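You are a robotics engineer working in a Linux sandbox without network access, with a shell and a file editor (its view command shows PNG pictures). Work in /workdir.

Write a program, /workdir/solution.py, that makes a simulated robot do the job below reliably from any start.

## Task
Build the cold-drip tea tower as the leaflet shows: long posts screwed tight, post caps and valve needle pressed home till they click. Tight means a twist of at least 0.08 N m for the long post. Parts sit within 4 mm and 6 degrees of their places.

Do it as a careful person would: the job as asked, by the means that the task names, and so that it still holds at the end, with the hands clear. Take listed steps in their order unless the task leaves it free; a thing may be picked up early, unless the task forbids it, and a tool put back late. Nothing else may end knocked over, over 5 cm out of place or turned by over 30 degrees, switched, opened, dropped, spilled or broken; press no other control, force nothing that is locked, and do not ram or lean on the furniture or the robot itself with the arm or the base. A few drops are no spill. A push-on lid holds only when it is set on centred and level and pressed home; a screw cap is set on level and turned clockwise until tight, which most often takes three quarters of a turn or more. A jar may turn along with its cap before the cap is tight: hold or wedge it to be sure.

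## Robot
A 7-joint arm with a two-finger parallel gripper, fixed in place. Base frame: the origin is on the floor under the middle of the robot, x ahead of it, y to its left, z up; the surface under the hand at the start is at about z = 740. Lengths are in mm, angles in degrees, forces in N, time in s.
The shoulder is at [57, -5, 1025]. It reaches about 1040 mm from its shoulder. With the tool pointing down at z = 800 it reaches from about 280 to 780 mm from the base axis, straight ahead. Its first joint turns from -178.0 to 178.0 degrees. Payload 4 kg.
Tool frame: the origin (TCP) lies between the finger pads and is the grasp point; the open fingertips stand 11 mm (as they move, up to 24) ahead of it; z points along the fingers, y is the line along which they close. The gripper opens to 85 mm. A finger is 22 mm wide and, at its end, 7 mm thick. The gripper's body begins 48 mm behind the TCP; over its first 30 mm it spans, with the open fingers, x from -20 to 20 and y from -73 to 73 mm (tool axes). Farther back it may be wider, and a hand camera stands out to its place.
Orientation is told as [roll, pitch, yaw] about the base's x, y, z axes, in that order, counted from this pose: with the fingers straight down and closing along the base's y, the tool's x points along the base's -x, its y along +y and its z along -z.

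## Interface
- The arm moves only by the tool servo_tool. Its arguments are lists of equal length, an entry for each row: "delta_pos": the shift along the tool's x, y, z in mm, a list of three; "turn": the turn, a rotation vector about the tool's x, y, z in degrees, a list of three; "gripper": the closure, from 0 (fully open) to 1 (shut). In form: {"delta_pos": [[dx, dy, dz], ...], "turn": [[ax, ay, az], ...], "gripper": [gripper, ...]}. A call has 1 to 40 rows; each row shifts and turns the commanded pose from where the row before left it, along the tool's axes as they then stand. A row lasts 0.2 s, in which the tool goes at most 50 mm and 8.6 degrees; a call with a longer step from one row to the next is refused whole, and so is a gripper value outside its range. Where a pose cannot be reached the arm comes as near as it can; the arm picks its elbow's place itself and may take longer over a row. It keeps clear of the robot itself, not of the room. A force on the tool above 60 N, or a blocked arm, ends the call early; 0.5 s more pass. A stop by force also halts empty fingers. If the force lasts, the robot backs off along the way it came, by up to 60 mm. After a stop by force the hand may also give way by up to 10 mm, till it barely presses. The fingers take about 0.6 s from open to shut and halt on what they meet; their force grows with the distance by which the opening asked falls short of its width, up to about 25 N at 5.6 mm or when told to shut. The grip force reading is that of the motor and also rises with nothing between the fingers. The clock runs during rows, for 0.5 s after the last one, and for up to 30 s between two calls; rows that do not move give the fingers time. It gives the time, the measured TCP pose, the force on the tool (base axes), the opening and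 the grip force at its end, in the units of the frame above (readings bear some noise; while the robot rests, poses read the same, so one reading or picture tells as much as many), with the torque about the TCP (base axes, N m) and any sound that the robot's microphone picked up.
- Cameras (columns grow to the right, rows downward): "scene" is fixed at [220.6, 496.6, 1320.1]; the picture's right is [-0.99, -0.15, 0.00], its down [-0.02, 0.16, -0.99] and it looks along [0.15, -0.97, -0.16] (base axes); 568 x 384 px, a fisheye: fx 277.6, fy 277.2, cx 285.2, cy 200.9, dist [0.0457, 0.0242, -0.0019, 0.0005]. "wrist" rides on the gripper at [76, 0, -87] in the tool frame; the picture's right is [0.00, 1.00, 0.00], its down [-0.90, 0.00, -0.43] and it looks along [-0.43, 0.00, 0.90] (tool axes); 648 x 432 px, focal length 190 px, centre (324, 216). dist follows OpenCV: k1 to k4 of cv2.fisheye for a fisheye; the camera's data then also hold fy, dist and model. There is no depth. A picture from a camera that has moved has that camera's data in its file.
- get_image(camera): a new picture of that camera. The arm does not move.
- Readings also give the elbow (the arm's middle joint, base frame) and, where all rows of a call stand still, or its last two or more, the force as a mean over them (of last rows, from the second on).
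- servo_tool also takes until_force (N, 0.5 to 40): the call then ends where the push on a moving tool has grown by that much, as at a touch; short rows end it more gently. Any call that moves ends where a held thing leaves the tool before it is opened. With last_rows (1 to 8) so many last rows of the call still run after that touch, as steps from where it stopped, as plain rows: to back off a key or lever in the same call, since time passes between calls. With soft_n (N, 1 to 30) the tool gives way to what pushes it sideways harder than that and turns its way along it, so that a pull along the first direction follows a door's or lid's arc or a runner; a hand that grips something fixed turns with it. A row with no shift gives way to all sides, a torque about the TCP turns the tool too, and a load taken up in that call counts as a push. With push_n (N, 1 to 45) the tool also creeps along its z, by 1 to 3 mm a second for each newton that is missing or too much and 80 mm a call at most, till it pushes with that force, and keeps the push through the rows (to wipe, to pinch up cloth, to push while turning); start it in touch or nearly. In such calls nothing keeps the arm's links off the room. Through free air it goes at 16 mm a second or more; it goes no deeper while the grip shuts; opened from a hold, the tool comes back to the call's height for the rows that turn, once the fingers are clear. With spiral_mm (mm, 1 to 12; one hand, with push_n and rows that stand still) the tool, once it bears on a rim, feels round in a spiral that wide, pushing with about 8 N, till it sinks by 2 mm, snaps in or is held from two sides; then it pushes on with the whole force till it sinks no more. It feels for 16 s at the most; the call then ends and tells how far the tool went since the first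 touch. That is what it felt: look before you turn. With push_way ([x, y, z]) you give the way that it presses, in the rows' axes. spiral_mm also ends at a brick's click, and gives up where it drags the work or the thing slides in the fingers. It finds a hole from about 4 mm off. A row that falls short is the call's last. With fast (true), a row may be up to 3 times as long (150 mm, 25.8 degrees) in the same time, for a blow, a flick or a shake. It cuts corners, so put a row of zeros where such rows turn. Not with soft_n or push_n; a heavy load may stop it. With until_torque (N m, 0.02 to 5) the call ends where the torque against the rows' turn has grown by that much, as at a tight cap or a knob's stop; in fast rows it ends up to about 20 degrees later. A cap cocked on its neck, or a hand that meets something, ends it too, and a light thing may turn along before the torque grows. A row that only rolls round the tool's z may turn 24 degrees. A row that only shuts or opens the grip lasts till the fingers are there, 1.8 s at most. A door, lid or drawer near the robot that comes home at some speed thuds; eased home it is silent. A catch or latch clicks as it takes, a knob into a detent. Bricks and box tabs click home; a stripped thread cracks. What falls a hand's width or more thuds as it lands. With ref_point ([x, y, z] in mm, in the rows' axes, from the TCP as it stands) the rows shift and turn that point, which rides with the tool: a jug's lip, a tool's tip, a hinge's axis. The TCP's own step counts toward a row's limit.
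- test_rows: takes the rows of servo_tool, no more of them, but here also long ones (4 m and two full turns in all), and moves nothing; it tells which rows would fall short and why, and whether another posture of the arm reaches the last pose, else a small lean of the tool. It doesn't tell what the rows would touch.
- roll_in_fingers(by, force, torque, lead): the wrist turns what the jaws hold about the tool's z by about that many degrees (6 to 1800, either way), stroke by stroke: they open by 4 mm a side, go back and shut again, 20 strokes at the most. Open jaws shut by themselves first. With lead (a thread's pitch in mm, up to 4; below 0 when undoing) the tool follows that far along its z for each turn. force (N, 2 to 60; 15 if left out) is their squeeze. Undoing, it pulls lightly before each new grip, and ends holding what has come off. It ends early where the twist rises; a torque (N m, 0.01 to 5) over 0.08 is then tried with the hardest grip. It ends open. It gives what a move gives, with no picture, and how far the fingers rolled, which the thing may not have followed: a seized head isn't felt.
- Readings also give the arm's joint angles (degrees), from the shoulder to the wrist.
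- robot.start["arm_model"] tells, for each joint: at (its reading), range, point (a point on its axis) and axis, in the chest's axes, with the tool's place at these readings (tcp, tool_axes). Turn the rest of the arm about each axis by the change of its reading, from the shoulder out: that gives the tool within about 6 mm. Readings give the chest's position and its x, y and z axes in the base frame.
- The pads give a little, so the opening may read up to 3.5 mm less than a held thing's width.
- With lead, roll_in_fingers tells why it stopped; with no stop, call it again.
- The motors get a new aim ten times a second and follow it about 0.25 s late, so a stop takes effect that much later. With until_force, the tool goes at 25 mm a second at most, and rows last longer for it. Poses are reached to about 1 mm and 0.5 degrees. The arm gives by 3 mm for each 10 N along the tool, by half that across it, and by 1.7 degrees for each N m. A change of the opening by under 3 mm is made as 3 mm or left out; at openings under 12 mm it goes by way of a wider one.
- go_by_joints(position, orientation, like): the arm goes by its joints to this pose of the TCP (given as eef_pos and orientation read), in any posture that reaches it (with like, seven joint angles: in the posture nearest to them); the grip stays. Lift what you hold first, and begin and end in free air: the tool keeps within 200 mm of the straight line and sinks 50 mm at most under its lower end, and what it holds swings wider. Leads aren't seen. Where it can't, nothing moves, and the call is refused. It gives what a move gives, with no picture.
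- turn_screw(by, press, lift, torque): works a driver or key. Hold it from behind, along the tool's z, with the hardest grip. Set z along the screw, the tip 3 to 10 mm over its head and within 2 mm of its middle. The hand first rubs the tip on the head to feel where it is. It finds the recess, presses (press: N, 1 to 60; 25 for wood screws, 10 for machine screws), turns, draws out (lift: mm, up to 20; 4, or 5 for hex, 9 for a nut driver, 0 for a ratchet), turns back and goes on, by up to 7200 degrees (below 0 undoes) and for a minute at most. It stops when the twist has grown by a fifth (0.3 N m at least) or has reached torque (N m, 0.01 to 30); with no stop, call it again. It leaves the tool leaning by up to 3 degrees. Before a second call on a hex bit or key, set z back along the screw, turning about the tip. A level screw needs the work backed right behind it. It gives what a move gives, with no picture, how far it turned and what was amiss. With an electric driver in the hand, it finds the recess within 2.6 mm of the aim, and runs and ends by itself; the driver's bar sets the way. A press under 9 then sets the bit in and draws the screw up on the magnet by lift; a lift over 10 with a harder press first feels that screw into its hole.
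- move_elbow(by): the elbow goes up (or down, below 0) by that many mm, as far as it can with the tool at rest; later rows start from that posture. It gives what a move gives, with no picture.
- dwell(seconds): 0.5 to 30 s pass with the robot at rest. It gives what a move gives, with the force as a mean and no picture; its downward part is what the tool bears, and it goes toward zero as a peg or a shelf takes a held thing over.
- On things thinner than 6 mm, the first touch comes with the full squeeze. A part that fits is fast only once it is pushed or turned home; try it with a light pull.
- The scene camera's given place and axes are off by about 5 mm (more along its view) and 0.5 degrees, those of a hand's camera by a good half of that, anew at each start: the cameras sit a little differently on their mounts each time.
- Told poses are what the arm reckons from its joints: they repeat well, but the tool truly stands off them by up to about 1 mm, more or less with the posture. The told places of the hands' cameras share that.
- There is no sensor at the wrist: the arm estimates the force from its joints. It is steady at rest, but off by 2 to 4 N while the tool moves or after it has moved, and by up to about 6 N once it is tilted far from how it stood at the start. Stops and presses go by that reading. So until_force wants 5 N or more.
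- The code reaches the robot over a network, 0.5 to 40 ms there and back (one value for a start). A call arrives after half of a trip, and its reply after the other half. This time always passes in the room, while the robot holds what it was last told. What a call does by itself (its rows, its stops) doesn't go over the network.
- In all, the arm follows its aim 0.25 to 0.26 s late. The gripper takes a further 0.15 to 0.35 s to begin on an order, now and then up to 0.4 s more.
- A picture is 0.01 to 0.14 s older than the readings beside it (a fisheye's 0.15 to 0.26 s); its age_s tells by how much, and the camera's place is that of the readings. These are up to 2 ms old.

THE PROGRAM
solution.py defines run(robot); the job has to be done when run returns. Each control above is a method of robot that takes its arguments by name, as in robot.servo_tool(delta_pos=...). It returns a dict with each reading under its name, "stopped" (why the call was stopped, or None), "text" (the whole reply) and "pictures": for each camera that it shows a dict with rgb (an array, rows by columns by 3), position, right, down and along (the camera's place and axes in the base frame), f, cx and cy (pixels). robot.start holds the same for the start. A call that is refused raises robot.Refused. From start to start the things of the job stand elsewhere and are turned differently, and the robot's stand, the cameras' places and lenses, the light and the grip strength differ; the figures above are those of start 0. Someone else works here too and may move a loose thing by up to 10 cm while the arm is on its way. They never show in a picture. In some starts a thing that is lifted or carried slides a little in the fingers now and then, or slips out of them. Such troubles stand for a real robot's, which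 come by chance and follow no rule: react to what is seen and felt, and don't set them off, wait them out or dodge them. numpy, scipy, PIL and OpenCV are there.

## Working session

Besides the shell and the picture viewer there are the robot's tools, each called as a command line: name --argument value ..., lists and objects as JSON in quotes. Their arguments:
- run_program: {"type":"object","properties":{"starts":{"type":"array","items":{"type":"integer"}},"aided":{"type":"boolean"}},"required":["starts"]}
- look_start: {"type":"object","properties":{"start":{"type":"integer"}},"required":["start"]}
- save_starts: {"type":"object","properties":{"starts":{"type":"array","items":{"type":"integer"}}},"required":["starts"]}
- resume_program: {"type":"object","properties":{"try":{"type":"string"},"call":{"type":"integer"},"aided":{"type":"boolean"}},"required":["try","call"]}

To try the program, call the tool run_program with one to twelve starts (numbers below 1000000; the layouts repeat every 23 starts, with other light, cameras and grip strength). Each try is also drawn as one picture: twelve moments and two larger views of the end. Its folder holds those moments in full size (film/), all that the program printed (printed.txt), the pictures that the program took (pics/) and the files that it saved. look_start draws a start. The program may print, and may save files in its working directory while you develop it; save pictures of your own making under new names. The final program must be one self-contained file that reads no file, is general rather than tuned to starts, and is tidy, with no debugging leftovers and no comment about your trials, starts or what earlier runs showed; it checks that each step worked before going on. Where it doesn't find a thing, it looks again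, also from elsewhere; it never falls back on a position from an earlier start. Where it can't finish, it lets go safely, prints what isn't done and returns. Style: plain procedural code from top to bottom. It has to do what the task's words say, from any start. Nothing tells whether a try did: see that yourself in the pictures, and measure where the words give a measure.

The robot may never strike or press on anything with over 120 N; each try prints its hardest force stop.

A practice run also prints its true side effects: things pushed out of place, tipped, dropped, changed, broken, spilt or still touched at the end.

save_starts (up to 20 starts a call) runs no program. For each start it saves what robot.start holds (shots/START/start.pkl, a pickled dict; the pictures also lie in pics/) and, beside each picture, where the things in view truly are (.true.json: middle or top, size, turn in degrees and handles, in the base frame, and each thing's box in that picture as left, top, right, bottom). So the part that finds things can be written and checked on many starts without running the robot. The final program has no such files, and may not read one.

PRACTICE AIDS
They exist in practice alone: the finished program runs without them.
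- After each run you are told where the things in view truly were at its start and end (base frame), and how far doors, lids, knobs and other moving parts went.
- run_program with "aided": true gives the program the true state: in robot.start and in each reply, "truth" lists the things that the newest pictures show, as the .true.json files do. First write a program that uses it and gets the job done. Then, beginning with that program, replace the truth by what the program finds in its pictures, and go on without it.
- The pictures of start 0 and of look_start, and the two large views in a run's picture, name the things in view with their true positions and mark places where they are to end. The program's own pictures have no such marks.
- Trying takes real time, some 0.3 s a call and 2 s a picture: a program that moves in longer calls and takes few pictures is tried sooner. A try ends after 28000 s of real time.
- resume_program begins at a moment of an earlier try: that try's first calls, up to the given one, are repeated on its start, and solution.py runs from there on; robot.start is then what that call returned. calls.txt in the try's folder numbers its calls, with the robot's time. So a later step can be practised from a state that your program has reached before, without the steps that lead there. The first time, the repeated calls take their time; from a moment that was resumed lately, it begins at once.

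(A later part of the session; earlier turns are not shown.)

```bash
cd /workdir; cat src/e_look.py src/f_plan.py
```

```text
# ---------------------------------------------------------------- looking round

def look_over(point, turn=0.0, tilt=0.0):
    """Takes a picture with the tool at the point, or as near to it as the arm has room."""
    wish = arm_terms(pose_of(point, facing(point, turn, tilt)))
    changes = np.array([(side, out, up, 0, 0, lean) for side in (0, 8, -8, 16) for out in (0, -50, 50, -100, 100, -180)
                        for up in (0, 50, 100, 160, 230) for lean in (0, -15, -30)])
    changes = changes[np.argsort(np.linalg.norm(changes * [9, 1, 0.7, 0, 0, 3], axis=1))]
    tools, points = tools_from(wish + changes), riding_points()
    for tool in tools[arm_for(tools)[2] > 0]:
        if room(tool[None], points, obstacles_but())[0] >= 26 and carried(tool, points)[:, 2].min() > OVER_LOOSE_PARTS - 2:
            travel(tool)
            return look()
    raise Trouble('there is no room to look from')


def look_down(x, y, tilt=0.0, z=960.0):
    return look_over([x, y, z], -bearing([x, y]), tilt)


def sweep():
    """Pictures of the whole table, in three rows."""
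    right = state.area[2] + 185
    rows = ((390, 0, np.linspace(right, 280, 4)), (490, 14, np.linspace(500, right + 40, 5)), (650, 22, np.linspace(right + 20, 260, 4)))
    return [look_down(x, y, tilt) for x, tilt, ys in rows for y in ys]


def mark_edges(views):
    """Takes the table's far and right edges for walls, since the room's walls may stand right behind them."""
    near, far, right = table_edges(views)
    state.area = (near, far, right, 700)
    state.fixtures[1:] = [box('wall', pose_of([600, right - 505, 1000]), [2000, 500, 1000]),
                          box('wall', pose_of([far + 505, 0, 1000]), [500, 2000, 1000])]


def area_round(point, reach):
    near, far, right, left = state.area
    return max(near, point[0] - reach), min(far, point[0] + reach), max(right, point[1] - reach), min(left, point[1] + reach)


def look_round(point, turns=(-70, 0, 70)):
    return [look_over([point[0], point[1], 900], turn, 10) for turn in turns]


def missing():
    counts = {name: count - sum(thing.name == name for thing in state.things) for name, count in KIT.items()}
    return {name: count for name, count in counts.items() if count > 0}


def find_missing(views, area):
    """Looks for the parts that have no known place; what looks doubtful gets a closer look."""
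    state.things += find_parts(views, missing(), area, state.things)
    doubtful = find_parts(views, {name: count + 1 for name, count in missing().items()}, area, state.things, least=0.15)
    for guess in doubtful:
        if guess.name in missing():
            middle = middle_of(guess.name, guess.pose)
            state.things += find_parts(look_round(middle), missing(), area_round(middle, 110), state.things)


def find_everywhere():
    """Goes over the table, and once more from other places, till no part is missing."""
    near, far, right, _ = state.area
    if missing():
        find_missing(sweep(), state.area)
    for x in (near + 150, near + 400):
        for y in np.linspace(right + 150, 450, 4):
            if missing():
                find_missing(look_round([x, y]), area_round([x, y], 230))
    if missing():
        raise Trouble('not found: ' + ', '.join(missing()))


def survey():
    """Finds the table's edges, the camera's true mount, all parts and whatever else is in the way."""
    views = [look_down(390, -200, 14), look_down(560, -200, 22)]
    state.table_hue = table_hue(views[0])
    mark_edges(views)
    views += sweep()
    mark_edges(views)
    wooden = find_parts(views, {'base': 1, 'ring': 2}, state.area, least=0.15)
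    if not wooden:
        raise Trouble('not found: base, ring')
    calibrate(views, [(part.name, part.pose) for part in wooden])
    state.things = find_parts(views, {'base': 1, 'ring': 2}, state.area)
    state.fixtures += find_leaflets(views, *state.area[:3])
    state.things += find_parts(views, missing(), state.area, state.things)
    state.fixtures += find_other_things(views, state.area)
    if missing():
        find_missing(views, state.area)
        find_everywhere()
    base = next(thing for thing in state.things if thing.name == 'base')
    close = [look_over(base.pose[:3, 3] + [0, 0, 124], turn) for turn in (-135, -45, 45, 135)]
    note('mount', state.mount)
    (base.pose,), miss = calibrate(close + nearest_views(views, base.pose[:3, 3], 4), [('base', base.pose)])
    note('mount', state.mount, miss, 'area', state.area, 'base', P6(base.pose))
    base.built = True
    for thing in state.things:
        if not thing.built:
            thing.pose, _ = settle(nearest_views(views, middle_of(thing.name, thing.pose), 4), thing.name, thing.pose, 6)


def covers_near(point, reach=260.0):
    """The parts round a point that one cannot see through."""
    covers = [(thing.name, thing.pose) for thing in state.things if thing is not state.held
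              and thing.name not in GLASSES and np.linalg.norm((thing.pose[:3, 3] - point)[:2]) < reach]
    return covers + ([(state.held.name, state.tool @ state.in_hand)] if state.held else [])


def covers_of(thing):
    return [cover for cover in covers_near(thing.pose[:3, 3], 200) if cover[1] is not thing.pose]


def find_again(lost, point):
    """Looks for things that are no longer where they were: first round the point, then everywhere."""
    state.things = [thing for thing in state.things if not any(thing is other for other in lost)]
    find_missing(look_round(point), area_round(point, 240))
    find_everywhere()
    note('found again', [(thing.name, AX(thing.pose), round(thing.likeness, 2)) for thing in state.things[-len(lost):]])


def gone_from(view, point):
    """The loose parts round a point that the picture should show and does not."""
    gone = []
    for thing in state.things:
        if not thing.built and thing is not state.held and np.linalg.norm((thing.pose[:3, 3] - point)[:2]) < 200:
            covers = covers_of(thing)
            if in_sight(view, carried(thing.pose, body_points(thing.name)), covers, 15).mean() > 0.8:
                alike = settle([view], thing.name, thing.pose, 3, covers)[1]
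                if alike < 0.45: note('  faint', thing.name, alike)  # dev
                if alike < 0.25:
                    gone.append(thing)
    return gone


# ---------------------------------------------------------------- choosing a grip

# How high over its foot the fingertips take a part, and how wide it is there.
GRIPS = {'long post': (99.5, 16), 'short post': (36, 16), 'needle': (95, 8), 'cap': (3, 19), 'carafe': (64, 48),
         'leaf glass': (56.5, 59.4), 'water glass': (62, 59.4), 'funnel': (3, 54), 'spreader': (8.8, 57),
         'lid': (7.5, 60), 'filter': (59.5, 8), 'ice grid': (52, 15), 'ring': (2.5, 54)}
RING_WALL = 50.7


def hold_of(name, tilt):
    """The part's pose in the tool's frame when the fingers take it at a tilt to its axis."""
    lowest, width = GRIPS[name]
    across = -np.clip(0.25 * tilt, -7, 7) * (abs(tilt) < 70)
    height = lowest + (11 - abs(across)) * abs(np.sin(np.radians(tilt)))
    ahead = finger_reach(width) - 5 * (abs(tilt) >= 70)
    return pose_of([across, 0, ahead], (DOWN @ turn_by([0, tilt, 0])).T) @ pose_of([0, 0, -height])


def holds_of(name):
    """The ways to hold a part with their costs, the plainest first. A ring is taken by its wall between two holes."""
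    if name == 'ring':
        holds = [(0.5 * abs(tilt) + 0.1 * abs(aside), hold_of(name, tilt) @ standing(0, 0, 0, side) @ standing(0, RING_WALL, 0, aside))
                 for tilt in (0, 12, -12) for aside in (0, 30, -30) for side in (0, 180)]
    else:
        holds = [(0.45 * abs(tilt), hold_of(name, tilt)) for tilt in (0, 10, -10, 20, -20, 32, -32, 45, -45, 56, -56, 85, -85, 105, -105, 125, -125)]
    return sorted(holds, key=lambda pair: pair[0])


def best_stance(name, pose, hold, opening, rise, things, ample=20.0, margin=0.5):
    """The turn about the part's axis at which the hand has most room and reach, all the way up by the rise.

    Gives a merit, which is about 20 with ample room and minus infinity where no turn will do, and the turn.
    """
    spins = np.arange(0, 360, 120 if name == 'ring' else 5)
    tools = np.array([pose @ standing(0, 0, 0, spin) @ np.linalg.inv(hold) for spin in spins])
    turns = np.array([abs(arm_terms(tool)[3]) for tool in tools])
    merit = np.where((turns <= 150 - 0.5 * np.degrees(np.arccos(-tools[:, 2, 2]))) & (tools[:, 2, 2] < -0.4) & (abs(tools[:, 2, 1]) < 0.3), 20.0, -np.inf)
    points, closed = hand_points(opening), hand_points(GRIPS[name][1])
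    itself = SimpleNamespace(name=name, pose=pose)
    bearers = [thing for thing in things if distance_to(thing, carried(pose, shape_points(name))).min() < 1.5]
    others = [thing for thing in things if not any(thing is bearer for bearer in bearers)]
    for lift in np.linspace(0, rise, 5):
        left = np.flatnonzero(merit > -np.inf)
        if not len(left):
            return -np.inf, 0
        lifted = pose_of([0, 0, lift]) @ tools[left]
        spare, free = arm_for(lifted)[2], room(lifted, points, others, ample)
        fits = (spare > 0) & (free > margin + 2) & (room(lifted, points, bearers + [itself], 1.0) > margin)
        if lift == 0:
            fits &= room(lifted, closed, bearers, 1.0) > margin
        merit[left] = np.where(fits, np.minimum(merit[left], np.minimum(20 * free / ample, 11 + 0.4 * spare)), -np.inf)
    merit -= 0.025 * turns + 60 * abs(tools[:, 2, 1])
    return merit.max(), spins[merit.argmax()]


def top_of(name, pose):
    return carried(pose, shape_points(name))[:, 2].max()


def rise_over(name, pose, hold):
    """How far the hand must go up from its grip for the fingertips to stand well over the part and its neighbours."""
    tips = carried(pose, np.linalg.inv(hold)[:3, 3])[2] - 26
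    return max(top_of(name, pose) + 15, OVER_LOOSE_PARTS) - tips


def plan_take(name, pose, hold, things):
    best = SimpleNamespace(merit=-np.inf)
    for play, cost in ((18, 0), (9, 4)):
        if best.merit < 12:
            opening, rise = min(85, GRIPS[name][1] + play), rise_over(name, pose, hold)
            merit, spin = best_stance(name, pose, hold, opening, rise, things)
            if merit - cost > best.merit:
                best = SimpleNamespace(merit=merit - cost, hold=hold, spin=spin, opening=opening, rise=rise)
    return best


def plan_leave(name, pose, hold, over, things, margin=0.5):
    return best_stance(name, pose, hold, GRIPS[name][1] + 8, max(over, rise_over(name, pose, hold)), things, 8.0, margin)


def plan_carry(name, pose, seat, over, things):
    """The best grip that suits both the part's place and its seat, or None."""
    best = SimpleNamespace(merit=-np.inf)
    for cost, hold in holds_of(name):
        if best.merit > 16 - cost:
            break
        way = plan_take(name, pose, hold, things)
        if way.merit - cost > best.merit:
            way.room = min(way.merit, plan_leave(name, seat, hold, over, things)[0])
            way.merit = way.room - cost
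            best = max(best, way, key=lambda option: option.merit)
    return best if best.merit > -np.inf else None
```

```bash
cd /workdir; cat src/g_work.py src/h_run.py
```

```text
# ---------------------------------------------------------------- taking a part

def grip_on(part, way):
    return part.pose @ standing(0, 0, 0, way.spin) @ np.linalg.inv(way.hold)


def take_hold(part, way):
    """Comes down over the part, looking twice, and shuts the fingers on it."""
    set_opening(way.opening)
    travel(shifted(grip_on(part, way), [0, 0, way.rise]))
    view = look()
    before = part.pose  # dev
    pose, alike = settle([view], part.name, part.pose, 6, covers_of(part))
    gone = gone_from(view, part.pose[:3, 3])
    if alike < 0.3 and not any(thing is part for thing in gone):
        gone.append(part)
    if gone:
        note('gone', [thing.name for thing in gone], alike)
        find_again(gone, gone[0].pose[:3, 3])
        raise Trouble('something was moved')
    part.pose = pose
    note('  hover', (pose - before)[:3, 3], alike)
    move(shifted(grip_on(part, way), [0, 0, way.rise - 8]))
    if not follow(line_to(grip_on(part, way), 5.0), settle=1, until_force=9):
        move_by([0, 0, 40])
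        raise Trouble('the fingers met something')
    spread = [1.5, 1.5, 0, 0, 0, 1.5 if part.name == 'ring' or lean_of(pose) > 45 else 0]
    part.pose, share = fit([look()], part.name, pose, spread, pose_of(state.tool[:3, 3]) if lean_of(pose) > 45 else None, covers_of(part))
    note('  close', (part.pose - pose)[:3, 3], share, 'off', step_between(state.tool, grip_on(part, way), state.tool))
    if share < 0.25:
        move_by([0, 0, way.rise], 10.0)
        find_again([part], pose[:3, 3])
        raise Trouble(f'the {part.name} was moved')
    if abs(state.tool - grip_on(part, way))[:3, 3].max() > 0.7:
        move_by((grip_on(part, way) - state.tool)[:3, 3])
    set_opening(0)
    note('  width', state.opening)
    if abs(state.opening - GRIPS[part.name][1] + 1) > 3:
        set_opening(way.opening)
        move_by([0, 0, way.rise])
        raise Trouble('the fingers missed the ' + part.name)
    found = np.linalg.inv(state.tool) @ part.pose @ standing(0, 0, 0, way.spin)
    pads = pose_of([0, 0, finger_reach(state.opening)])
    step = step_between(way.hold, found, pads) * [1, 0, 1, 0, 1, 0]  # the pads centre the part and set it straight
    state.held, state.in_hand = part, nudged(way.hold, step, pads)
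    note('  in hand', step)


def measure_in_hand(view, jammed=False):
    """Finds how the held part sits between the pads; it may have slid down or swung there, or been pushed up in a jam."""
    name, expected = state.held.name, held_pose()
    pads = state.tool @ pose_of([0, 0, finger_reach(state.opening) - 4])
    ring = name == 'ring'
    down = -state.tool[2, :3] * [1, 0, 1]

    def doubt(steps):
        slide = steps[..., :3] @ down / max(down @ down, 0.1)
        return 0.012 * np.linalg.norm(steps[..., :3] - slide[..., None] * down, axis=-1) + 0.001 * abs(slide) + 0.006 * abs(steps[..., 4])

    starts = []
    for slide in np.arange(-6 if jammed else 0, 31, 6):
        steps = grid_steps({0: span(2, 1), 2: span(3, 0.5) + slide, 4: span(15, 0.75)})
        steps[:, :3] = steps[:, :1] * [1, 0, 0] + steps[:, 2:3] * down
        middle = nudged(np.eye(4), np.r_[slide * down, 0, 0, 0], pads)
        moves = moves_in(pads, steps)
        scores = outline_scores([view], name, middle @ expected, moves @ np.linalg.inv(middle)) - doubt(steps)
        starts.append((scores.max(), moves[scores.argmax()] @ expected))
    fits = [fit([view], name, expected, [0.4, 0.3 + ring, 0.4, 0.3 if ring else 0.15, 0.3, 0.7 if ring else 0], pads, windows=(2, 1.5, 1, 1))]
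    fits += [fit([view], name, expected, [0.8, 0.4 + ring, 10, 0.7 if ring else 0.2, 2, 4 if ring else 0], pads, windows=(1.5, 1, 1), first=start)
             for _, start in sorted(starts, key=lambda pair: -pair[0])[:2]]
    merits = [share - doubt(step_between(expected, pose, pads)) - 0.05 * (k > 0) for k, (pose, share) in enumerate(fits)]
    pose, share = fits[int(np.argmax(merits))]
    k = 1 + int(np.argmax(merits[1:]))  # dev
    note('  held', step_between(expected, fits[0][0], pads), fits[0][1], 'free', step_between(expected, fits[k][0], pads), fits[k][1])
    if np.argmax(merits): note('    SLID')  # dev
    state.in_hand = np.linalg.inv(state.tool) @ pose
    return share


# ---------------------------------------------------------------- setting a part in its seat

def tower():
    return [thing for thing in state.things if thing.built]


def measure_tower(view, point):
    """Corrects the built parts' poses together by those that stand nearest to the point. Tells whether they showed."""
    parts = sorted(tower(), key=lambda part: distance_to(part, point[None])[0])
    parts = [(part.name, part.pose) for k, part in enumerate(parts) if k < 6 or part.name in ('base', 'ring')]
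    frame = pose_of([*tower()[0].pose[:2, 3], point[2]])
    step, share = fit_together([view], parts, np.array([1.5, 1.5, 0.7, 0.15, 0.15, 0.5]), frame, covers_near(point))
    note('  tower', step, share)
    if share > 0.4:
        for part in tower():
            part.pose = nudged(part.pose, step, frame)
    return share > 0.4


def find_tower():
    """Looks for the base anew; what is built on it has gone along with it."""
    base = tower()[0]
    for views in (lambda: look_round(base.pose[:3, 3]), sweep):
        found = find_parts(views(), {'base': 1}, area_round(base.pose[:3, 3], 260), least=0.3)
        if found:
            turn = wrapped(yaw_of(found[0].pose) - yaw_of(base.pose), 120)
            move = standing(*found[0].pose[:3, 3], yaw_of(base.pose) + turn) @ np.linalg.inv(base.pose)
            note('tower found', P6(found[0].pose), P6(base.pose))
            for part in tower():
                part.pose = move @ part.pose
            return
    raise Trouble('the base is not in sight')


def planned_seat(step):
    x, y = (0, 0) if step.place is None else POST_PLACES[step.place]
    base = tower()[0].pose
    return standing(*carried(base, [x, y, step.height]), yaw_of(base))


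def bearer_of(step):
    return min((part for part in tower() if part.name == step.bearer), key=lambda part: np.linalg.norm((part.pose - planned_seat(step))[:3, 3]))


def seat_of(step):
    """Where the step's part is to end, by the part that bears it."""
    seat, bearer = planned_seat(step), bearer_of(step)
    if bearer.name != 'base':
        seat[:3, 3] = carried(bearer.pose, [0, 0, step.height - bearer.height])
    return seat


def measure_seat(view, step):
    """Measures the tower, and a bearing glass on its own, as it has play. Tells whether the tower showed."""
    if not measure_tower(view, seat_of(step)[:3, 3] + step.depth * UP):
        return False
    bearer = bearer_of(step)
    if bearer.name in GLASSES:
        pose, share = fit([view], bearer.name, bearer.pose, [0.4, 0.4, 0, 0, 0, 0], covers=covers_of(bearer), windows=(1.5, 1, 1))
        note('  bearer', (pose - bearer.pose)[:2, 3], share)
        if share > 0.35:
            bearer.pose = pose
    return True


def held_pose():
    return state.tool @ state.in_hand


def tool_for(seat, above=0.0):
    return shifted(seat, [0, 0, above]) @ np.linalg.inv(state.in_hand)


def turn_at(seat, over):
    """The held part's turn about its axis that leaves the hand most room at the seat."""
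    merit, spin = plan_leave(state.held.name, seat, state.in_hand, over, obstacles_but(), margin=-1.5)
    if merit == -np.inf:
        raise Trouble(f'the hand has no room to set the {state.held.name} down')
    return standing(0, 0, 0, spin)


def lower(seat, depth):
    """Lowers the held part under a force guard, slowly where it passes the rim at the depth over its seat.

    The aim is corrected on the way, by ever less, since each reading has its scatter. Tells how far short it stopped.
    """
    for above, step, gain in ((depth + 11, 4, 1), (depth + 7, 4, 0.5), (depth + 3, 4, 0.33), (depth - 4, 1, 0), (5, 2.5, 0), (-5, 1, 0)):
        shift = (seat[:3, 3] + above * UP - held_pose()[:3, 3]) * [gain, gain, 1]
        if shift[2] < -1 and feel_by(shift, 6, step):
            break
        if gain == 0.33: note('    at', above, step_between(tool_for(seat, above), state.tool, pose_of(held_pose()[:3, 3])))  # dev
    short = held_pose()[2, 3] - seat[2, 3]
    note('    short', short, (held_pose() - seat)[:2, 3], state.reply['wrist_force'], state.reply['torque'])
    return short


def line_up(step, turn, jammed):
    """Looks and moves till the held part hangs upright over its seat. Gives its turn about its axis."""
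    for _ in range(5):
        view, before = look(), state.in_hand
        if measure_in_hand(view, jammed) < 0.2:
            raise Trouble(f'the {step.name} does not sit well in the fingers')
        found = measure_seat(view, step)
        if not found:
            find_tower()
        if not found or abs(step_between(before, state.in_hand, before)).max() > 2:
            turn = turn_at(seat_of(step), step.over)
        goal = tool_for(seat_of(step) @ turn, step.over)
        off = abs(step_between(state.tool, goal, state.tool))
        if off[3:].max() > 20 or off[:3].max() > 25:
            travel(goal)
        elif off[3:].max() > 0.55 or off[:3].max() > 4:
            move(goal)
        if found and off[3:].max() < 1.5 and off[:3].max() < 4:
            return turn
    raise Trouble(f'the {step.name} cannot be lined up')


def set_in(step):
    """Brings the held part over its seat and lowers it in; where it meets the rim, it looks again and aims anew."""
    turn = turn_at(seat_of(step), step.over)
    travel(tool_for(seat_of(step) @ turn, step.over))
    for attempt, aside in enumerate(((0, 0), (0, 0), (1.2, 0), (-1.2, 0), (0, 1), (0, -1), (2.4, 0), (-2.4, 0))):
        turn = line_up(step, turn, attempt > 0)
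        aim = shifted(seat_of(step) @ turn, turn_by([0, 0, yaw_of(state.tool)]) @ [*aside, 0])
        if lower(aim, step.depth) < step.left + 2:
            return
        move_by([0, 0, 4], 2.0)
        move_by([0, 0, seat_of(step)[2, 3] + step.over - held_pose()[2, 3]], 10.0)
    raise Trouble(f'the {step.name} does not go into its seat')


def release():
    part, pose = state.held, held_pose()
    state.held, part.pose = None, pose
    set_opening(GRIPS[part.name][1] + 8)
    return part


def draw_back(part):
    rise = rise_over(part.name, part.pose, np.linalg.inv(state.tool) @ part.pose)
    move_by([0, 0, 10], 5.0)
    move_by([0, 0, rise - 10])


def set_down(spot):
    """Puts the held part on the table or into the hole that it came from."""
    depth = RACK_TOP - spot[2, 3] if state.held.name in RACKED + GLASSES else 2
    turn = turn_at(spot, depth + 16)
    travel(tool_for(spot @ turn, depth + 16))
    measure_in_hand(look())
    move(tool_for(spot @ turn, depth + 16))
    lower(spot @ turn, depth)
    part = release()
    draw_back(part)
    part.pose = shifted(spot @ turn, (part.pose - spot)[:3, 3] * [1, 1, 0])


def screw_tight():
    for _ in range(4):
        reply = take(state.robot.roll_in_fingers(by=1500, force=30, torque=0.15, lead=1.0))
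        note('  roll', reply['eef_pos'], reply['stopped'], reply['text'].split('\n')[-4:])
        state.closure = 1 - state.opening / 85
        if reply['stopped'] and 'torque asked' in reply['stopped']:
            return
    raise Trouble('the post does not get tight')


def press(way, force):
    """Pushes down by the way or up to the force, then takes the load off again."""
    feel_by([0, 0, -way], force, 0.7)
    note('  pressed', state.reply['eef_pos'], state.reply['wrist_force'], state.clicks)
    for _ in range(3):
        if state.reply['wrist_force'][2] > 7:
            move_by([0, 0, 0.2 * state.reply['wrist_force'][2]], 3.0)
    note('  eased', state.reply['eef_pos'], state.reply['wrist_force'], state.clicks)


def press_with_fingertips(part):
    top = carried(part.pose, [0, 0, height_of(part.name)])
    set_opening(0)
    goal = pose_of(top + (finger_reach(0) + 12) * UP, facing(top, arm_terms(state.tool)[3]))
    travel(goal)
    if feel_by([0, 0, -22]):
        press(20, 42)
    move_by([0, 0, 25], 8.0)


def check_seated(part, step):
    """Looks whether the part sits in its seat; if so, it counts as built."""
    view = look()
    measure_seat(view, step)
    seat, covers = seat_of(step), covers_of(part)
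    left = standing(*part.pose[:2, 3], seat[2, 3], yaw_of(part.pose))
    frame = pose_of(middle_of(part.name, left))
    spin = float(part.name == 'ring')
    found, share = fit([view], part.name, left, [2, 2, 2, 2, 2, spin], frame, covers)
    part.pose, tight = fit([view], part.name, left, [0.4, 0.4, 0, 0, 0, spin], frame, covers, (1.5, 1, 1))
    note('  seated', step_between(left, found, frame), share, 'tight', (part.pose - left)[:2, 3], tight, 'off seat', (part.pose - seat)[:2, 3])
    part.built, part.height = True, step.height
    state.things = [thing for thing in state.things if thing is not part] + [part]


# ---------------------------------------------------------------- the job

def step_of(name, bearer, height, depth, over=0, left=0, place=None):
    """A step of the leaflet. The part's foot ends at the height over the table and passes its seat's rim
    at the depth over that; over is how high it comes in, and left what remains to be screwed or pressed."""
    return SimpleNamespace(name=name, bearer=bearer, height=height, depth=depth, over=over or depth + 16, left=left, place=place)


STEPS = ([step_of('long post', 'base', 24, 11, left=3, place=k) for k in range(3)]
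         + [step_of('carafe', 'base', 24, 5), step_of('funnel', 'carafe', 95, 7), step_of('ring', 'base', 158, 28),
            step_of('leaf glass', 'ring', 118.3, 45, over=75), step_of('filter', 'leaf glass', 133, 57),
            step_of('spreader', 'leaf glass', 183.3, 7, over=38)]
         + [step_of('short post', 'long post', 173, 13, place=k) for k in range(3)]
         + [step_of('ring', 'base', 239, 25)]
         + [step_of('cap', 'short post', 254, 10, left=5, place=k) for k in range(3)]
         + [step_of('water glass', 'ring', 216, 29, over=66), step_of('needle', 'water glass', 219, 11, over=103, left=5),
            step_of('ice grid', 'water glass', 258, 79), step_of('lid', 'water glass', 303, 22, over=45)])


def lift_off(part, way):
    note('  way', AX(part.pose), 'merit', way.merit, 'open', way.opening, 'tilt', lean_of(DOWN4 @ way.hold), 'terms', arm_terms(grip_on(part, way)))
    take_hold(part, way)
    move_by([0, 0, 12], 6.0)
    move_by([0, 0, way.rise - 12])


def free_spots(part):
    """Poses like the part's own on open stretches of the table within easy reach, the roomiest first."""
    near, far, right, _ = state.area
    points = plane(np.arange(near + 60, far, 25.0), np.arange(right + 100, 450, 25.0), TABLE + 10).reshape(-1, 3)
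    gap = np.min([distance_to(thing, points + [0, 0, z]) for thing in obstacles_but(part, state.fixtures[0]) for z in (0, 130)], 0)
    radius = np.linalg.norm((points - SHOULDER)[:, :2], axis=1)
    on_side = lean_of(part.pose) > 45
    usable = ((gap > (height_of(part.name) / 2 if on_side else radius_of(part.name)) + 18) & (radius > 300) & (radius < 680)
              & (np.linalg.norm((points - tower()[0].pose[:3, 3])[:, :2], axis=1) > 190))
    points = points[usable][np.argsort(-np.minimum(gap, 130)[usable] + 0.1 * abs(radius[usable] - 480))]
    if on_side:
        return [lying(part.name, x, y, bearing([x, y]) + turn) for x, y, _ in points[:20] for turn in (180, 120, 240)]
    return [standing(x, y, TABLE, yaw_of(part.pose)) for x, y, _ in points[:30]]


def put_aside(part, step, later):
    """Moves a part to a spot from which it can go to its seat when the later things stand. Tells whether it did."""
    for spot in free_spots(part) if part.name not in RACKED else []:
        onward = plan_carry(part.name, spot, planned_seat(step), step.over, later)
        way = onward and onward.room > 8 and plan_carry(part.name, part.pose, spot, 20, obstacles_but(part))
        if way:
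            note('ASIDE', part.name, AX(part.pose), AX(spot))
            lift_off(part, way)
            set_down(spot)
            return True
    return False


def clear_the_way():
    """Moves aside the loose parts that could not be taken to their seats when their turn comes."""
    ahead = STEPS[state.done:]
    for k, step in enumerate(ahead):
        if step.place in (None, 2) and step.name not in RACKED:
            for part in [thing for thing in state.things if thing.name == step.name and not thing.built]:
                later = [thing for thing in obstacles_but(part) if thing.name not in KIT or thing.built or thing.name in [s.name for s in ahead[k:]]]
                later += [SimpleNamespace(name=s.name, pose=planned_seat(s)) for s in ahead[:k]]
                way = plan_carry(part.name, part.pose, planned_seat(step), step.over, later)
                if not way or way.room < 5:
                    put_aside(part, step, later)


def fetch(step):
    """Picks up the handiest part for the step."""
    options = []
    for part in state.things:
        if part.name == step.name and not part.built:
            way = plan_carry(part.name, part.pose, seat_of(step), step.over, obstacles_but(part))
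            if way:
                options.append((part, way))
                if way.merit > 12:
                    break
    if not options:
        raise Trouble(f'the {step.name} is out of reach')
    lift_off(*max(options, key=lambda option: option[1].merit))


def do_step(step):
    if not state.held:
        clear_the_way()
        fetch(step)
    clicks = state.clicks
    set_in(step)
    if step.name in ('cap', 'needle'):
        press(16, 32)
    if step.name == 'long post':
        part = state.held
        if lean_of(state.tool) < 179 - 1:
            release()
            draw_back(part)
            part.pose = shifted(seat_of(step), [0, 0, step.left])
            take_hold(part, plan_take(part.name, part.pose, hold_of(part.name, 0), obstacles_but(part)))
        state.held, part.pose = None, seat_of(step)
        screw_tight()
    else:
        part = release()
    draw_back(part)
    if step.name in ('cap', 'needle') and state.clicks == clicks:
        press_with_fingertips(part)
    check_seated(part, step)


def run(robot):
    begin(robot)
    state.done = 0
    if not restore():  # dev
        survey()
    for step in STEPS[state.done:]:
        checkpoint()  # dev
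        note('STEP', state.done, step.name)
        for attempt in range(4):
            try:
                if state.lost:
                    lost, state.lost = state.lost, None
                    note('LOST', lost.name, AX(lost.pose))
                    move_by([0, 0, 40])
                    look()
                    state.things = [thing for thing in state.things if thing is not lost]
                    find_missing(look_round(lost.pose[:3, 3], (-140, -70, 0, 70, 140)), area_round(lost.pose[:3, 3], 240))
                    if missing():
                        print('not found again', missing())
                        return
                do_step(step)
                break
            except Trouble as trouble:
                print('trouble:', trouble)
        else:
            return
        state.done += 1
```

```bash
cd /workdir; cat dev/build.py dev/z_dev.py dev/off.py dev/held.py dev/mkheld.py dev/L.py dev/sub.py dev/exp.py; ls runs | tail -30; du -sh runs
```

```text
# build.py [dev|final] [run step]
import sys,glob,pickle,zlib,base64,re
src=''.join(open(f).read() for f in sorted(glob.glob('/workdir/src/*.py')))
if sys.argv[1]=='dev':
    dev=open('/workdir/dev/z_dev.py').read()
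    if len(sys.argv)>2:
        b=open(glob.glob(f'/workdir/runs/{sys.argv[2]}*/ck_{int(sys.argv[3]):02d}.pkl')[0],'rb').read()
        dev=dev.replace('RESUME = None','RESUME = %r'%base64.b64encode(zlib.compress(b)).decode());print('resume at call',pickle.loads(b)[0])
    src+=dev
else:
    src=src.replace("    if not restore():  # dev\n        ","    ")
    src=''.join(l for l in src.splitlines(True) if not l.rstrip().endswith('# dev') and not l.lstrip().startswith('note('))
compile(src,'solution.py','exec')
open('/workdir/solution.py','w').write(src)


import pickle, base64, zlib, time
np.set_printoptions(precision=2, suppress=True, linewidth=200)
DOWN4 = pose_of(rotation=DOWN)
CALLS = [0]
RESUME = None
def P6(p): return np.r_[p[:3,3],turn_of(p[:3,:3])]
def AX(p): return np.r_[p[:3,3],np.degrees(p[:2,2])]
def note(*a):
    with open('log.txt', 'a') as f: _print('[%d]' % CALLS[0], *[round(float(x), 2) if isinstance(x, (float, np.floating)) else x for x in a], file=f)
_print = print
def print(*a):
    note('PRINT', *a); _print(*a)
def heard(reply):
    if reply is getattr(state, 'last_heard', None): return
    state.last_heard = reply
    for l in reply.get('text', '').split('\n'):
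        if 'sound' in l or 'heard' in l or 'click' in l or 'thud' in l: note('    SOUND', l[:200])
    if reply.get('stopped') and 'as much as was asked' not in reply['stopped']: note('    STOP', reply['stopped'][:200])
class Counting:
    def __init__(s, r): s.r = r; s.start = r.start; s.Refused = r.Refused
    def __getattr__(s, n):
        f = getattr(s.r, n)
        def g(**k):
            CALLS[0] += 1
            q = f(**k)
            if 'truth' in q: TRUTH.append((CALLS[0], q['truth']))
            return q
        return g
TRUTH = []
def checkpoint():
    d = {k: v for k, v in vars(state).items() if k not in ('robot', 'reply', 'options', 'last_heard', 'tool', 'opening')}
    pickle.dump((CALLS[0], d), open('ck_%02d.pkl' % state.done, 'wb'))
def restore():
    if RESUME is None: return False
    CALLS[0], d = pickle.loads(zlib.decompress(base64.b64decode(RESUME)))
    vars(state).update(d)
    return True
_run = run
def run(robot):
    t = time.process_time()
    try: _run(Counting(robot))
    finally:
        if TRUTH: pickle.dump(TRUTH, open('truth.pkl', 'wb'))
        print('END done', state.done, 'cpu %.0f' % (time.process_time() - t), 'time', state.reply['time_s'])
# offline helpers
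import sys,glob,json,os,pickle
sys.path.insert(0,'/workdir/dev')
import geo
for f in sorted(glob.glob('/workdir/src/[a-y]_*.py')): exec(compile(open(f).read(),f,'exec'),globals())
note=lambda *a:print(*a)
heard=lambda r:0
np.set_printoptions(precision=2,suppress=True,linewidth=170)
state.mount=np.zeros(7)
MOUNT=pose_of([76.35,0,-86.0],np.array([[0,1,0],[-.9026,0,-.4305],[-.4305,0,.9026]]).T)
def V(path,opening=85):
    c=geo.load(path);v=view_of(c,None,opening);v.tool=v.told@np.linalg.inv(MOUNT);v.path=path;return v
def pics(run): return sorted(glob.glob(f'/workdir/runs/{run}/pics/*wrist.png'))
def overlay(v,parts,sc=4,pad=12,covers=(),box=None):
    O=[outline(v,n,p,covers) for n,p in parts];Q=[project(v,o[0]) for o in O]
    A=np.concatenate(Q+[np.zeros((0,2))])
    if box is not None: lo,hi=np.array(box[:2]),np.array(box[2:])
    elif len(A): lo=np.maximum(A.min(0)-pad,0).astype(int);hi=np.minimum(A.max(0)+pad,[648,432]).astype(int)
    else: lo,hi=np.array([0,0]),np.array([648,432])
    im=v.image[lo[1]:hi[1],lo[0]:hi[0],::-1];im=np.clip(255*(im/np.percentile(im,99.5))**.8,0,255).astype(np.uint8)
    if sc>20: sc=sc/max(im.shape[:2])
    im=cv2.resize(im,None,fx=sc,fy=sc,interpolation=cv2.INTER_CUBIC)
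    for (P,N,_),q in zip(O,Q):
        if not len(P): continue
        d,w=nearest_edges(v,P,N,1)
        for p,dd,ww in zip(q,d,w): cv2.circle(im,tuple(np.round(((p-lo+.5)*sc-.5)*16).astype(int)),14,(0,255,0) if ww>.3 and abs(dd)<.7 else (0,0,255),-1,cv2.LINE_AA,4)
    return im
def sheet(ims,out,cols=4):
    rows=[]
    for k in range(0,len(ims),cols):
        r=ims[k:k+cols];h=max(i.shape[0] for i in r);rows.append(np.hstack([np.pad(i,((0,h-i.shape[0]+3),(0,3),(0,0))) for i in r]))
    w=max(r.shape[1] for r in rows);cv2.imwrite(out,np.vstack([np.pad(r,((0,0),(0,w-r.shape[1]),(0,0))) for r in rows]))
def P6(p): return np.r_[p[:3,3],turn_of(p[:3,:3])]
def AX(p): return np.r_[p[:3,3],np.degrees(p[:2,2])]
def dims(views,name,pose,covers=(),wins=(2,1.5,1,1),free=np.array([3,3,0,0,0,1])):
    """per-rim dz, dr; poses: one pose, or a list with one for each view"""
    shape=SHAPES[name];out={}
    poses=pose if isinstance(pose,list) else [fit(views,name,pose,free,covers=covers)[0]]*len(views)
    for v,pose in zip(views,poses):
        P,N,_=outline(v,name,pose,covers,spacing=1.0)
        if not len(P): continue
        L=carried(np.linalg.inv(pose),P);d,w=nearest_edges(v,P,N,wins[0]);J=pixel_rates(v,P,N,pose)
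        for i in range(len(P)):
            key=None
            for s in shape:
                o=L[i,:2]-s.at;r=np.linalg.norm(o)
                for z,rr in ((s.z0,s.r0),(s.z1,s.r1),(s.z0,s.bore),(s.z1,s.bore)):
                    if rr and abs(r-rr)<1e-3 and abs(L[i,2]-z)<1e-3: key=('rim',z,rr);oo=o/r
                if key is None and s.r0 and s.z0<L[i,2]<s.z1 and abs(r-np.interp(L[i,2],[s.z0,s.z1],[s.r0,s.r1]))<1e-3: key=('limb',s.z0,s.r0);oo=o/r
            out.setdefault(key,[]).append([J[i,2],J[i,:2]@oo,d[i],w[i]])
    print(name,P6(poses[0]))
    for k in sorted(out):
        a=np.array(out[k]);x=np.zeros(2)
        for it in range(8):
            W=a[:,3]/(1+((a[:,2]-a[:,:2]@x)/.35)**2);H=(a[:,:2].T*W)@a[:,:2]+np.eye(2)*.3
            x=np.linalg.solve(H,(a[:,:2].T*W)@a[:,2])
        print('  ',k,'n',len(a),'good %.2f'%W.mean(),'z %.2f r %.2f'%(k[1]+x[0],k[2]+x[1]),'sd',np.sqrt(np.diag(np.linalg.inv(H)))*.7)
    return poses[0]
NAMES={'tower base':'base','shelf ring':'ring','glass carafe':'carafe','carafe funnel':'funnel','short leaf glass':'leaf glass','tall water glass':'water glass','stemmed leaf filter':'filter','drip spreader':'spreader','ice grid':'ice grid','wooden lid':'lid','post cap':'cap','long post':'long post','short post':'short post','glass holder':'holder'}
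def truth_of(run):
    t=pickle.load(open(f'/workdir/runs/{run}/truth.pkl','rb'))+json.load(open(f'/workdir/shots/{int(run.split("start")[1])%23}/pics/000_wrist.true.json'))['things']+json.load(open(f'/workdir/shots/{int(run.split("start")[1])%23}/pics/000_scene.true.json'))['things']
    out=[]
    for x in t:
        n=NAMES.get(x['name'])
        if n and not any(o.name==n and np.linalg.norm(o.c-x['centre'])<5 for o in out):
            out.append(SimpleNamespace(name=n,c=np.array(x['centre']),tilt=x['tilt'],yaw=x['yaw'],pose=standing(*x['centre'][:2],x['foot_top_z'][0],x['yaw'])))
    return out
SURVEYS=[os.path.basename(r) for r in sorted(glob.glob('/workdir/runs/014_*')) if os.path.exists(r+'/truth.pkl')]
def CK(run,step):
    c,d=pickle.load(open(glob.glob(f'/workdir/runs/{run}*/ck_{step:02d}.pkl')[0],'rb'));vars(state).update(d);return c
def PV(run,call,opening=85):
    f=[p for p in sorted(glob.glob(f'/workdir/runs/{run}*/pics/*wrist.png')) if int(os.path.basename(p).split('_')[0])>=call]
    return V(min(f,key=lambda p:int(os.path.basename(p).split('_')[0])),opening)
def TR(run,call,name=None):
    T=pickle.load(open(glob.glob(f'/workdir/runs/{run}*/truth.pkl')[0],'rb'));t=min(T,key=lambda a:abs(a[0]-call))[1]
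    return [(x['name'],x['centre'],x['tilt'],x['yaw'],x['foot_top_z']) for x in t if name is None or name in x['name']]
def raw(v,box,sc=4):
    im=v.image[box[1]:box[3],box[0]:box[2],::-1];im=np.clip(255*(im/np.percentile(im,99.5))**.7,0,255).astype(np.uint8)
    return cv2.resize(im,None,fx=sc,fy=sc,interpolation=cv2.INTER_CUBIC)
def PV(run,call,opening=85):
    d=glob.glob(f'/workdir/runs/{run}*')[0]
    calls=[int(l.split()[0]) for l in open(d+'/calls.txt') if 'get_image' in l]
    f=sorted(glob.glob(d+'/pics/*wrist.png'),key=lambda p:int(os.path.basename(p).split('_')[0]))
    n=min(len(f)-1,len(calls));f=f[-n:];calls=calls[-n:]
    return V(f[int(np.argmin(abs(np.array(calls)-call)))],opening)
import re
def calls(run,step):
    f=glob.glob(f'/workdir/runs/{run}*')[0];t=open(f+'/log.txt' if os.path.exists(f+'/log.txt') else f+'/printed.txt').read()
    t=t.split(f'STEP {step} ')[1].split('STEP')[0];out={}
    for c,k in re.findall(r'\[(\d+)\] +(\w+)',t): out.setdefault(k,[]).append(int(c))
    w=re.findall(r'way \[([^\]]*)\].*open ([\d.]+) tilt ([\d.]+)',t)[-1]
    return out,np.array(w[0].split(),float),float(w[1]),float(w[2])
def PV(run,call,opening=85):
    d=glob.glob(f'/workdir/runs/{run}*')[0]
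    calls=[int(l.split()[0]) for l in open(d+'/calls.txt') if 'get_image' in l]
    f=sorted([p for p in glob.glob(d+'/pics/*.png') if not os.path.basename(p).startswith('000')],key=lambda p:int(os.path.basename(p).split('_')[0]))
    n=min(len(f),len(calls));f=f[-n:];calls=calls[-n:]
    return V(f[int(np.argmin(abs(np.array(calls)-call)))],opening)
exec(open('/workdir/dev/off.py').read())
import time
D=pickle.load(open('/workdir/v/held.pkl','rb'));L=[];note=lambda *a:L.append(a);ims=[]
t0=time.time()
for run,c,nm,path,op,h,mount in sorted(D,key=lambda d:d[2]):
    state.mount=mount;v=V(path,op);state.tool=v.tool;state.opening=op;state.held=SimpleNamespace(name=nm);state.in_hand=h;L.clear()
    sh=measure_in_hand(v)
    if len(L)>1 or sh<.45 or nm in sys.argv[1:]:
        print(len(ims),run[:3],run[-2:],c,nm,'t%.0f'%lean_of(pose_of(rotation=DOWN)@h),*[round(float(x),2) if isinstance(x,(float,np.floating)) else x for a in L for x in a])
        ims.append(overlay(v,[(nm,held_pose())],sc=380))
print((time.time()-t0)/len(D))
sheet(ims,'v/a.png',8)
# collects first in-hand pictures from the logs -> v/held.pkl
exec(open('/workdir/dev/off.py').read())
note=lambda *a:0
out=[]
for run in sys.argv[1:]:
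  for f in sorted(glob.glob(f'/workdir/runs/{run}*/log.txt')):
    run=f.split('/')[-2]
    if not glob.glob(f'/workdir/runs/{run}/ck_00.pkl'): continue
    CK(run,0);name=None;first=False
    for l in open(f):
        w=l.split();c=int(w[0][1:-1])
        if w[1]=='STEP': name=' '.join(w[3:]);cur=name
        if w[1]=='ASIDE': cur=' '.join(w[2:]).split(' [')[0];aside=True
        if w[1]=='way': tilt=float(w[w.index('tilt')+1]);nm=cur;cur=name
        if w[1]=='width': op=float(w[2])
        if w[1]=='in': step=np.array(l.split('[')[2].split(']')[0].split(),float);first=True
        if w[1]=='held' and first:
            first=False;v=PV(run,c,op)
            pads=pose_of([0,0,finger_reach(op)])
            hs=[nudged(h,step,pads) for _,h in holds_of(nm) if abs(lean_of(pose_of(rotation=DOWN)@h)-tilt)<1]
            h=min(hs,key=lambda h:lean_of(v.tool@h)) if nm!='ring' else max([h for h in hs if lean_of(v.tool@h)<8],key=lambda h:fit([v],nm,v.tool@h,[1,1,3,0,0,1])[1])
            out.append((run,c,nm,v.path,op,h,state.mount.copy()))
pickle.dump(out,open('/workdir/v/held.pkl','wb'));print(len(out))
# L.py runprefix [pattern]: digest of the logs
import sys,glob,re
for f in sorted(glob.glob(f'/workdir/runs/{sys.argv[1]}*/log.txt')):
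    print('==',f.split('/')[-2]);step=''
    for l in open(f):
        l=re.sub(r' +',' ',l.rstrip())
        if 'STEP' in l: step=l.split('STEP ')[1];n=0
        w=l.split()[1] if len(l.split())>1 else ''
        show=w in('PRINT','LOST','gone','found','ASIDE','SOUND','faint','NOTE') and 'snap' not in l or w=='STOP' and 'twist' not in l
        if w=='held': held=l
        if w=='SLID': l=held+' SLID';show=True
        if w=='held' and float(l.split('free')[0].split()[-1])<.4 and float(l.split()[-1])<.5: show=True
        if w=='short' and float(l.split()[2])>(5 if re.search('post|cap|needle',step) else 1.8): show=True
        if w=='seated':
            v=re.findall(r'-?\d+\.\d*',l);v=[float(x) for x in v]
            if v[9]<.45 or max(abs(v[10]),abs(v[11]))>1.6: show=True
        if w=='tower' and 'found' not in l and float(l.split()[-1])<.5: show=True
        if len(sys.argv)>2 and re.search(sys.argv[2],step+' '+l): show=True
        if show: print('  ',step,'|',l[:170])
def sub(p,*pairs):
    p='/workdir/src/'+p if '/' not in p else p
    s=open(p).read()
    for a,b in pairs:
        assert a in s,(p,a)
        s=s.replace(a,b)
    open(p,'w').write(s)
def cut(p,a,b,new):
    p='/workdir/src/'+p;s=open(p).read();i=s.index(a);j=s.index(b,i+1) if b else len(s)
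    open(p,'w').write(s[:i]+new+s[j:])

def run(robot):
    begin(Counting(robot)); restore(); state.done=0
    def go(t,tag):
        start=arm_terms(state.tool);j=state.reply['joint angles'][6];start[3]=j+wrapped(start[3]-j) if lean_of(state.tool)>170 else start[3]
        tools=blend(start,np.array(t,float),44.)
        t0=state.reply['time_s'];ok=follow(tools,settle=1)
        e,w,s=arm_for(tools[-1:])
        note(tag,np.array(t),'err',step_between(tools[-1],state.tool,tools[-1]).round(0),'j',np.round(state.reply['joint angles']),'elbow off',(np.array(state.reply['elbow'])-e[0]).round(),'spare',s.round(),arm_for(tools)[2].min().round(),'dt %.1f/%.1f'%(state.reply['time_s']-t0,len(tools)*.2+.7),state.reply['stopped'])
    home=[-20,500,1020,0,0,0]
    go(home,'home')
    for t in ([-20,544,930,0,0,-58],[-20,544,930,0,8,-58],[-20,650,1000,0,0,-85],[-20,600,1000,0,40,-72],[-20,600,1000,0,-40,-72],[-20,500,1000,90,85,0],[-20,500,1000,-90,-85,0],[-20,450,1000,60,74,-42],[-20,450,1000,-90,45,0],[-20,450,900,140,30,40],[-20,350,900,0,0,40],[-20,520,900,150,0,-45],[-20,400,900,0,0,-20]):
        t=np.array(t,float)
        if np.hypot(*t[4:])>70 and t[3]==0: t[3]=np.degrees(np.arctan2(t[4],-t[5]))
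        go(t,'    ');go(home,'home')
014_start40
014_start41
015_start23
016_start23
017_start23
017_start27
018_start23
019_start27
020_start27
021_start27
022_start23
023_start46
023_start47
024_start46
024_start47
024_start48
024_start49
025_start46
026_start47
026_start50
026_start51
026_start52
026_start53
026_start54
026_start55
026_start56
026_start57
026_start58
026_start59
026_start60
884M	runs
```

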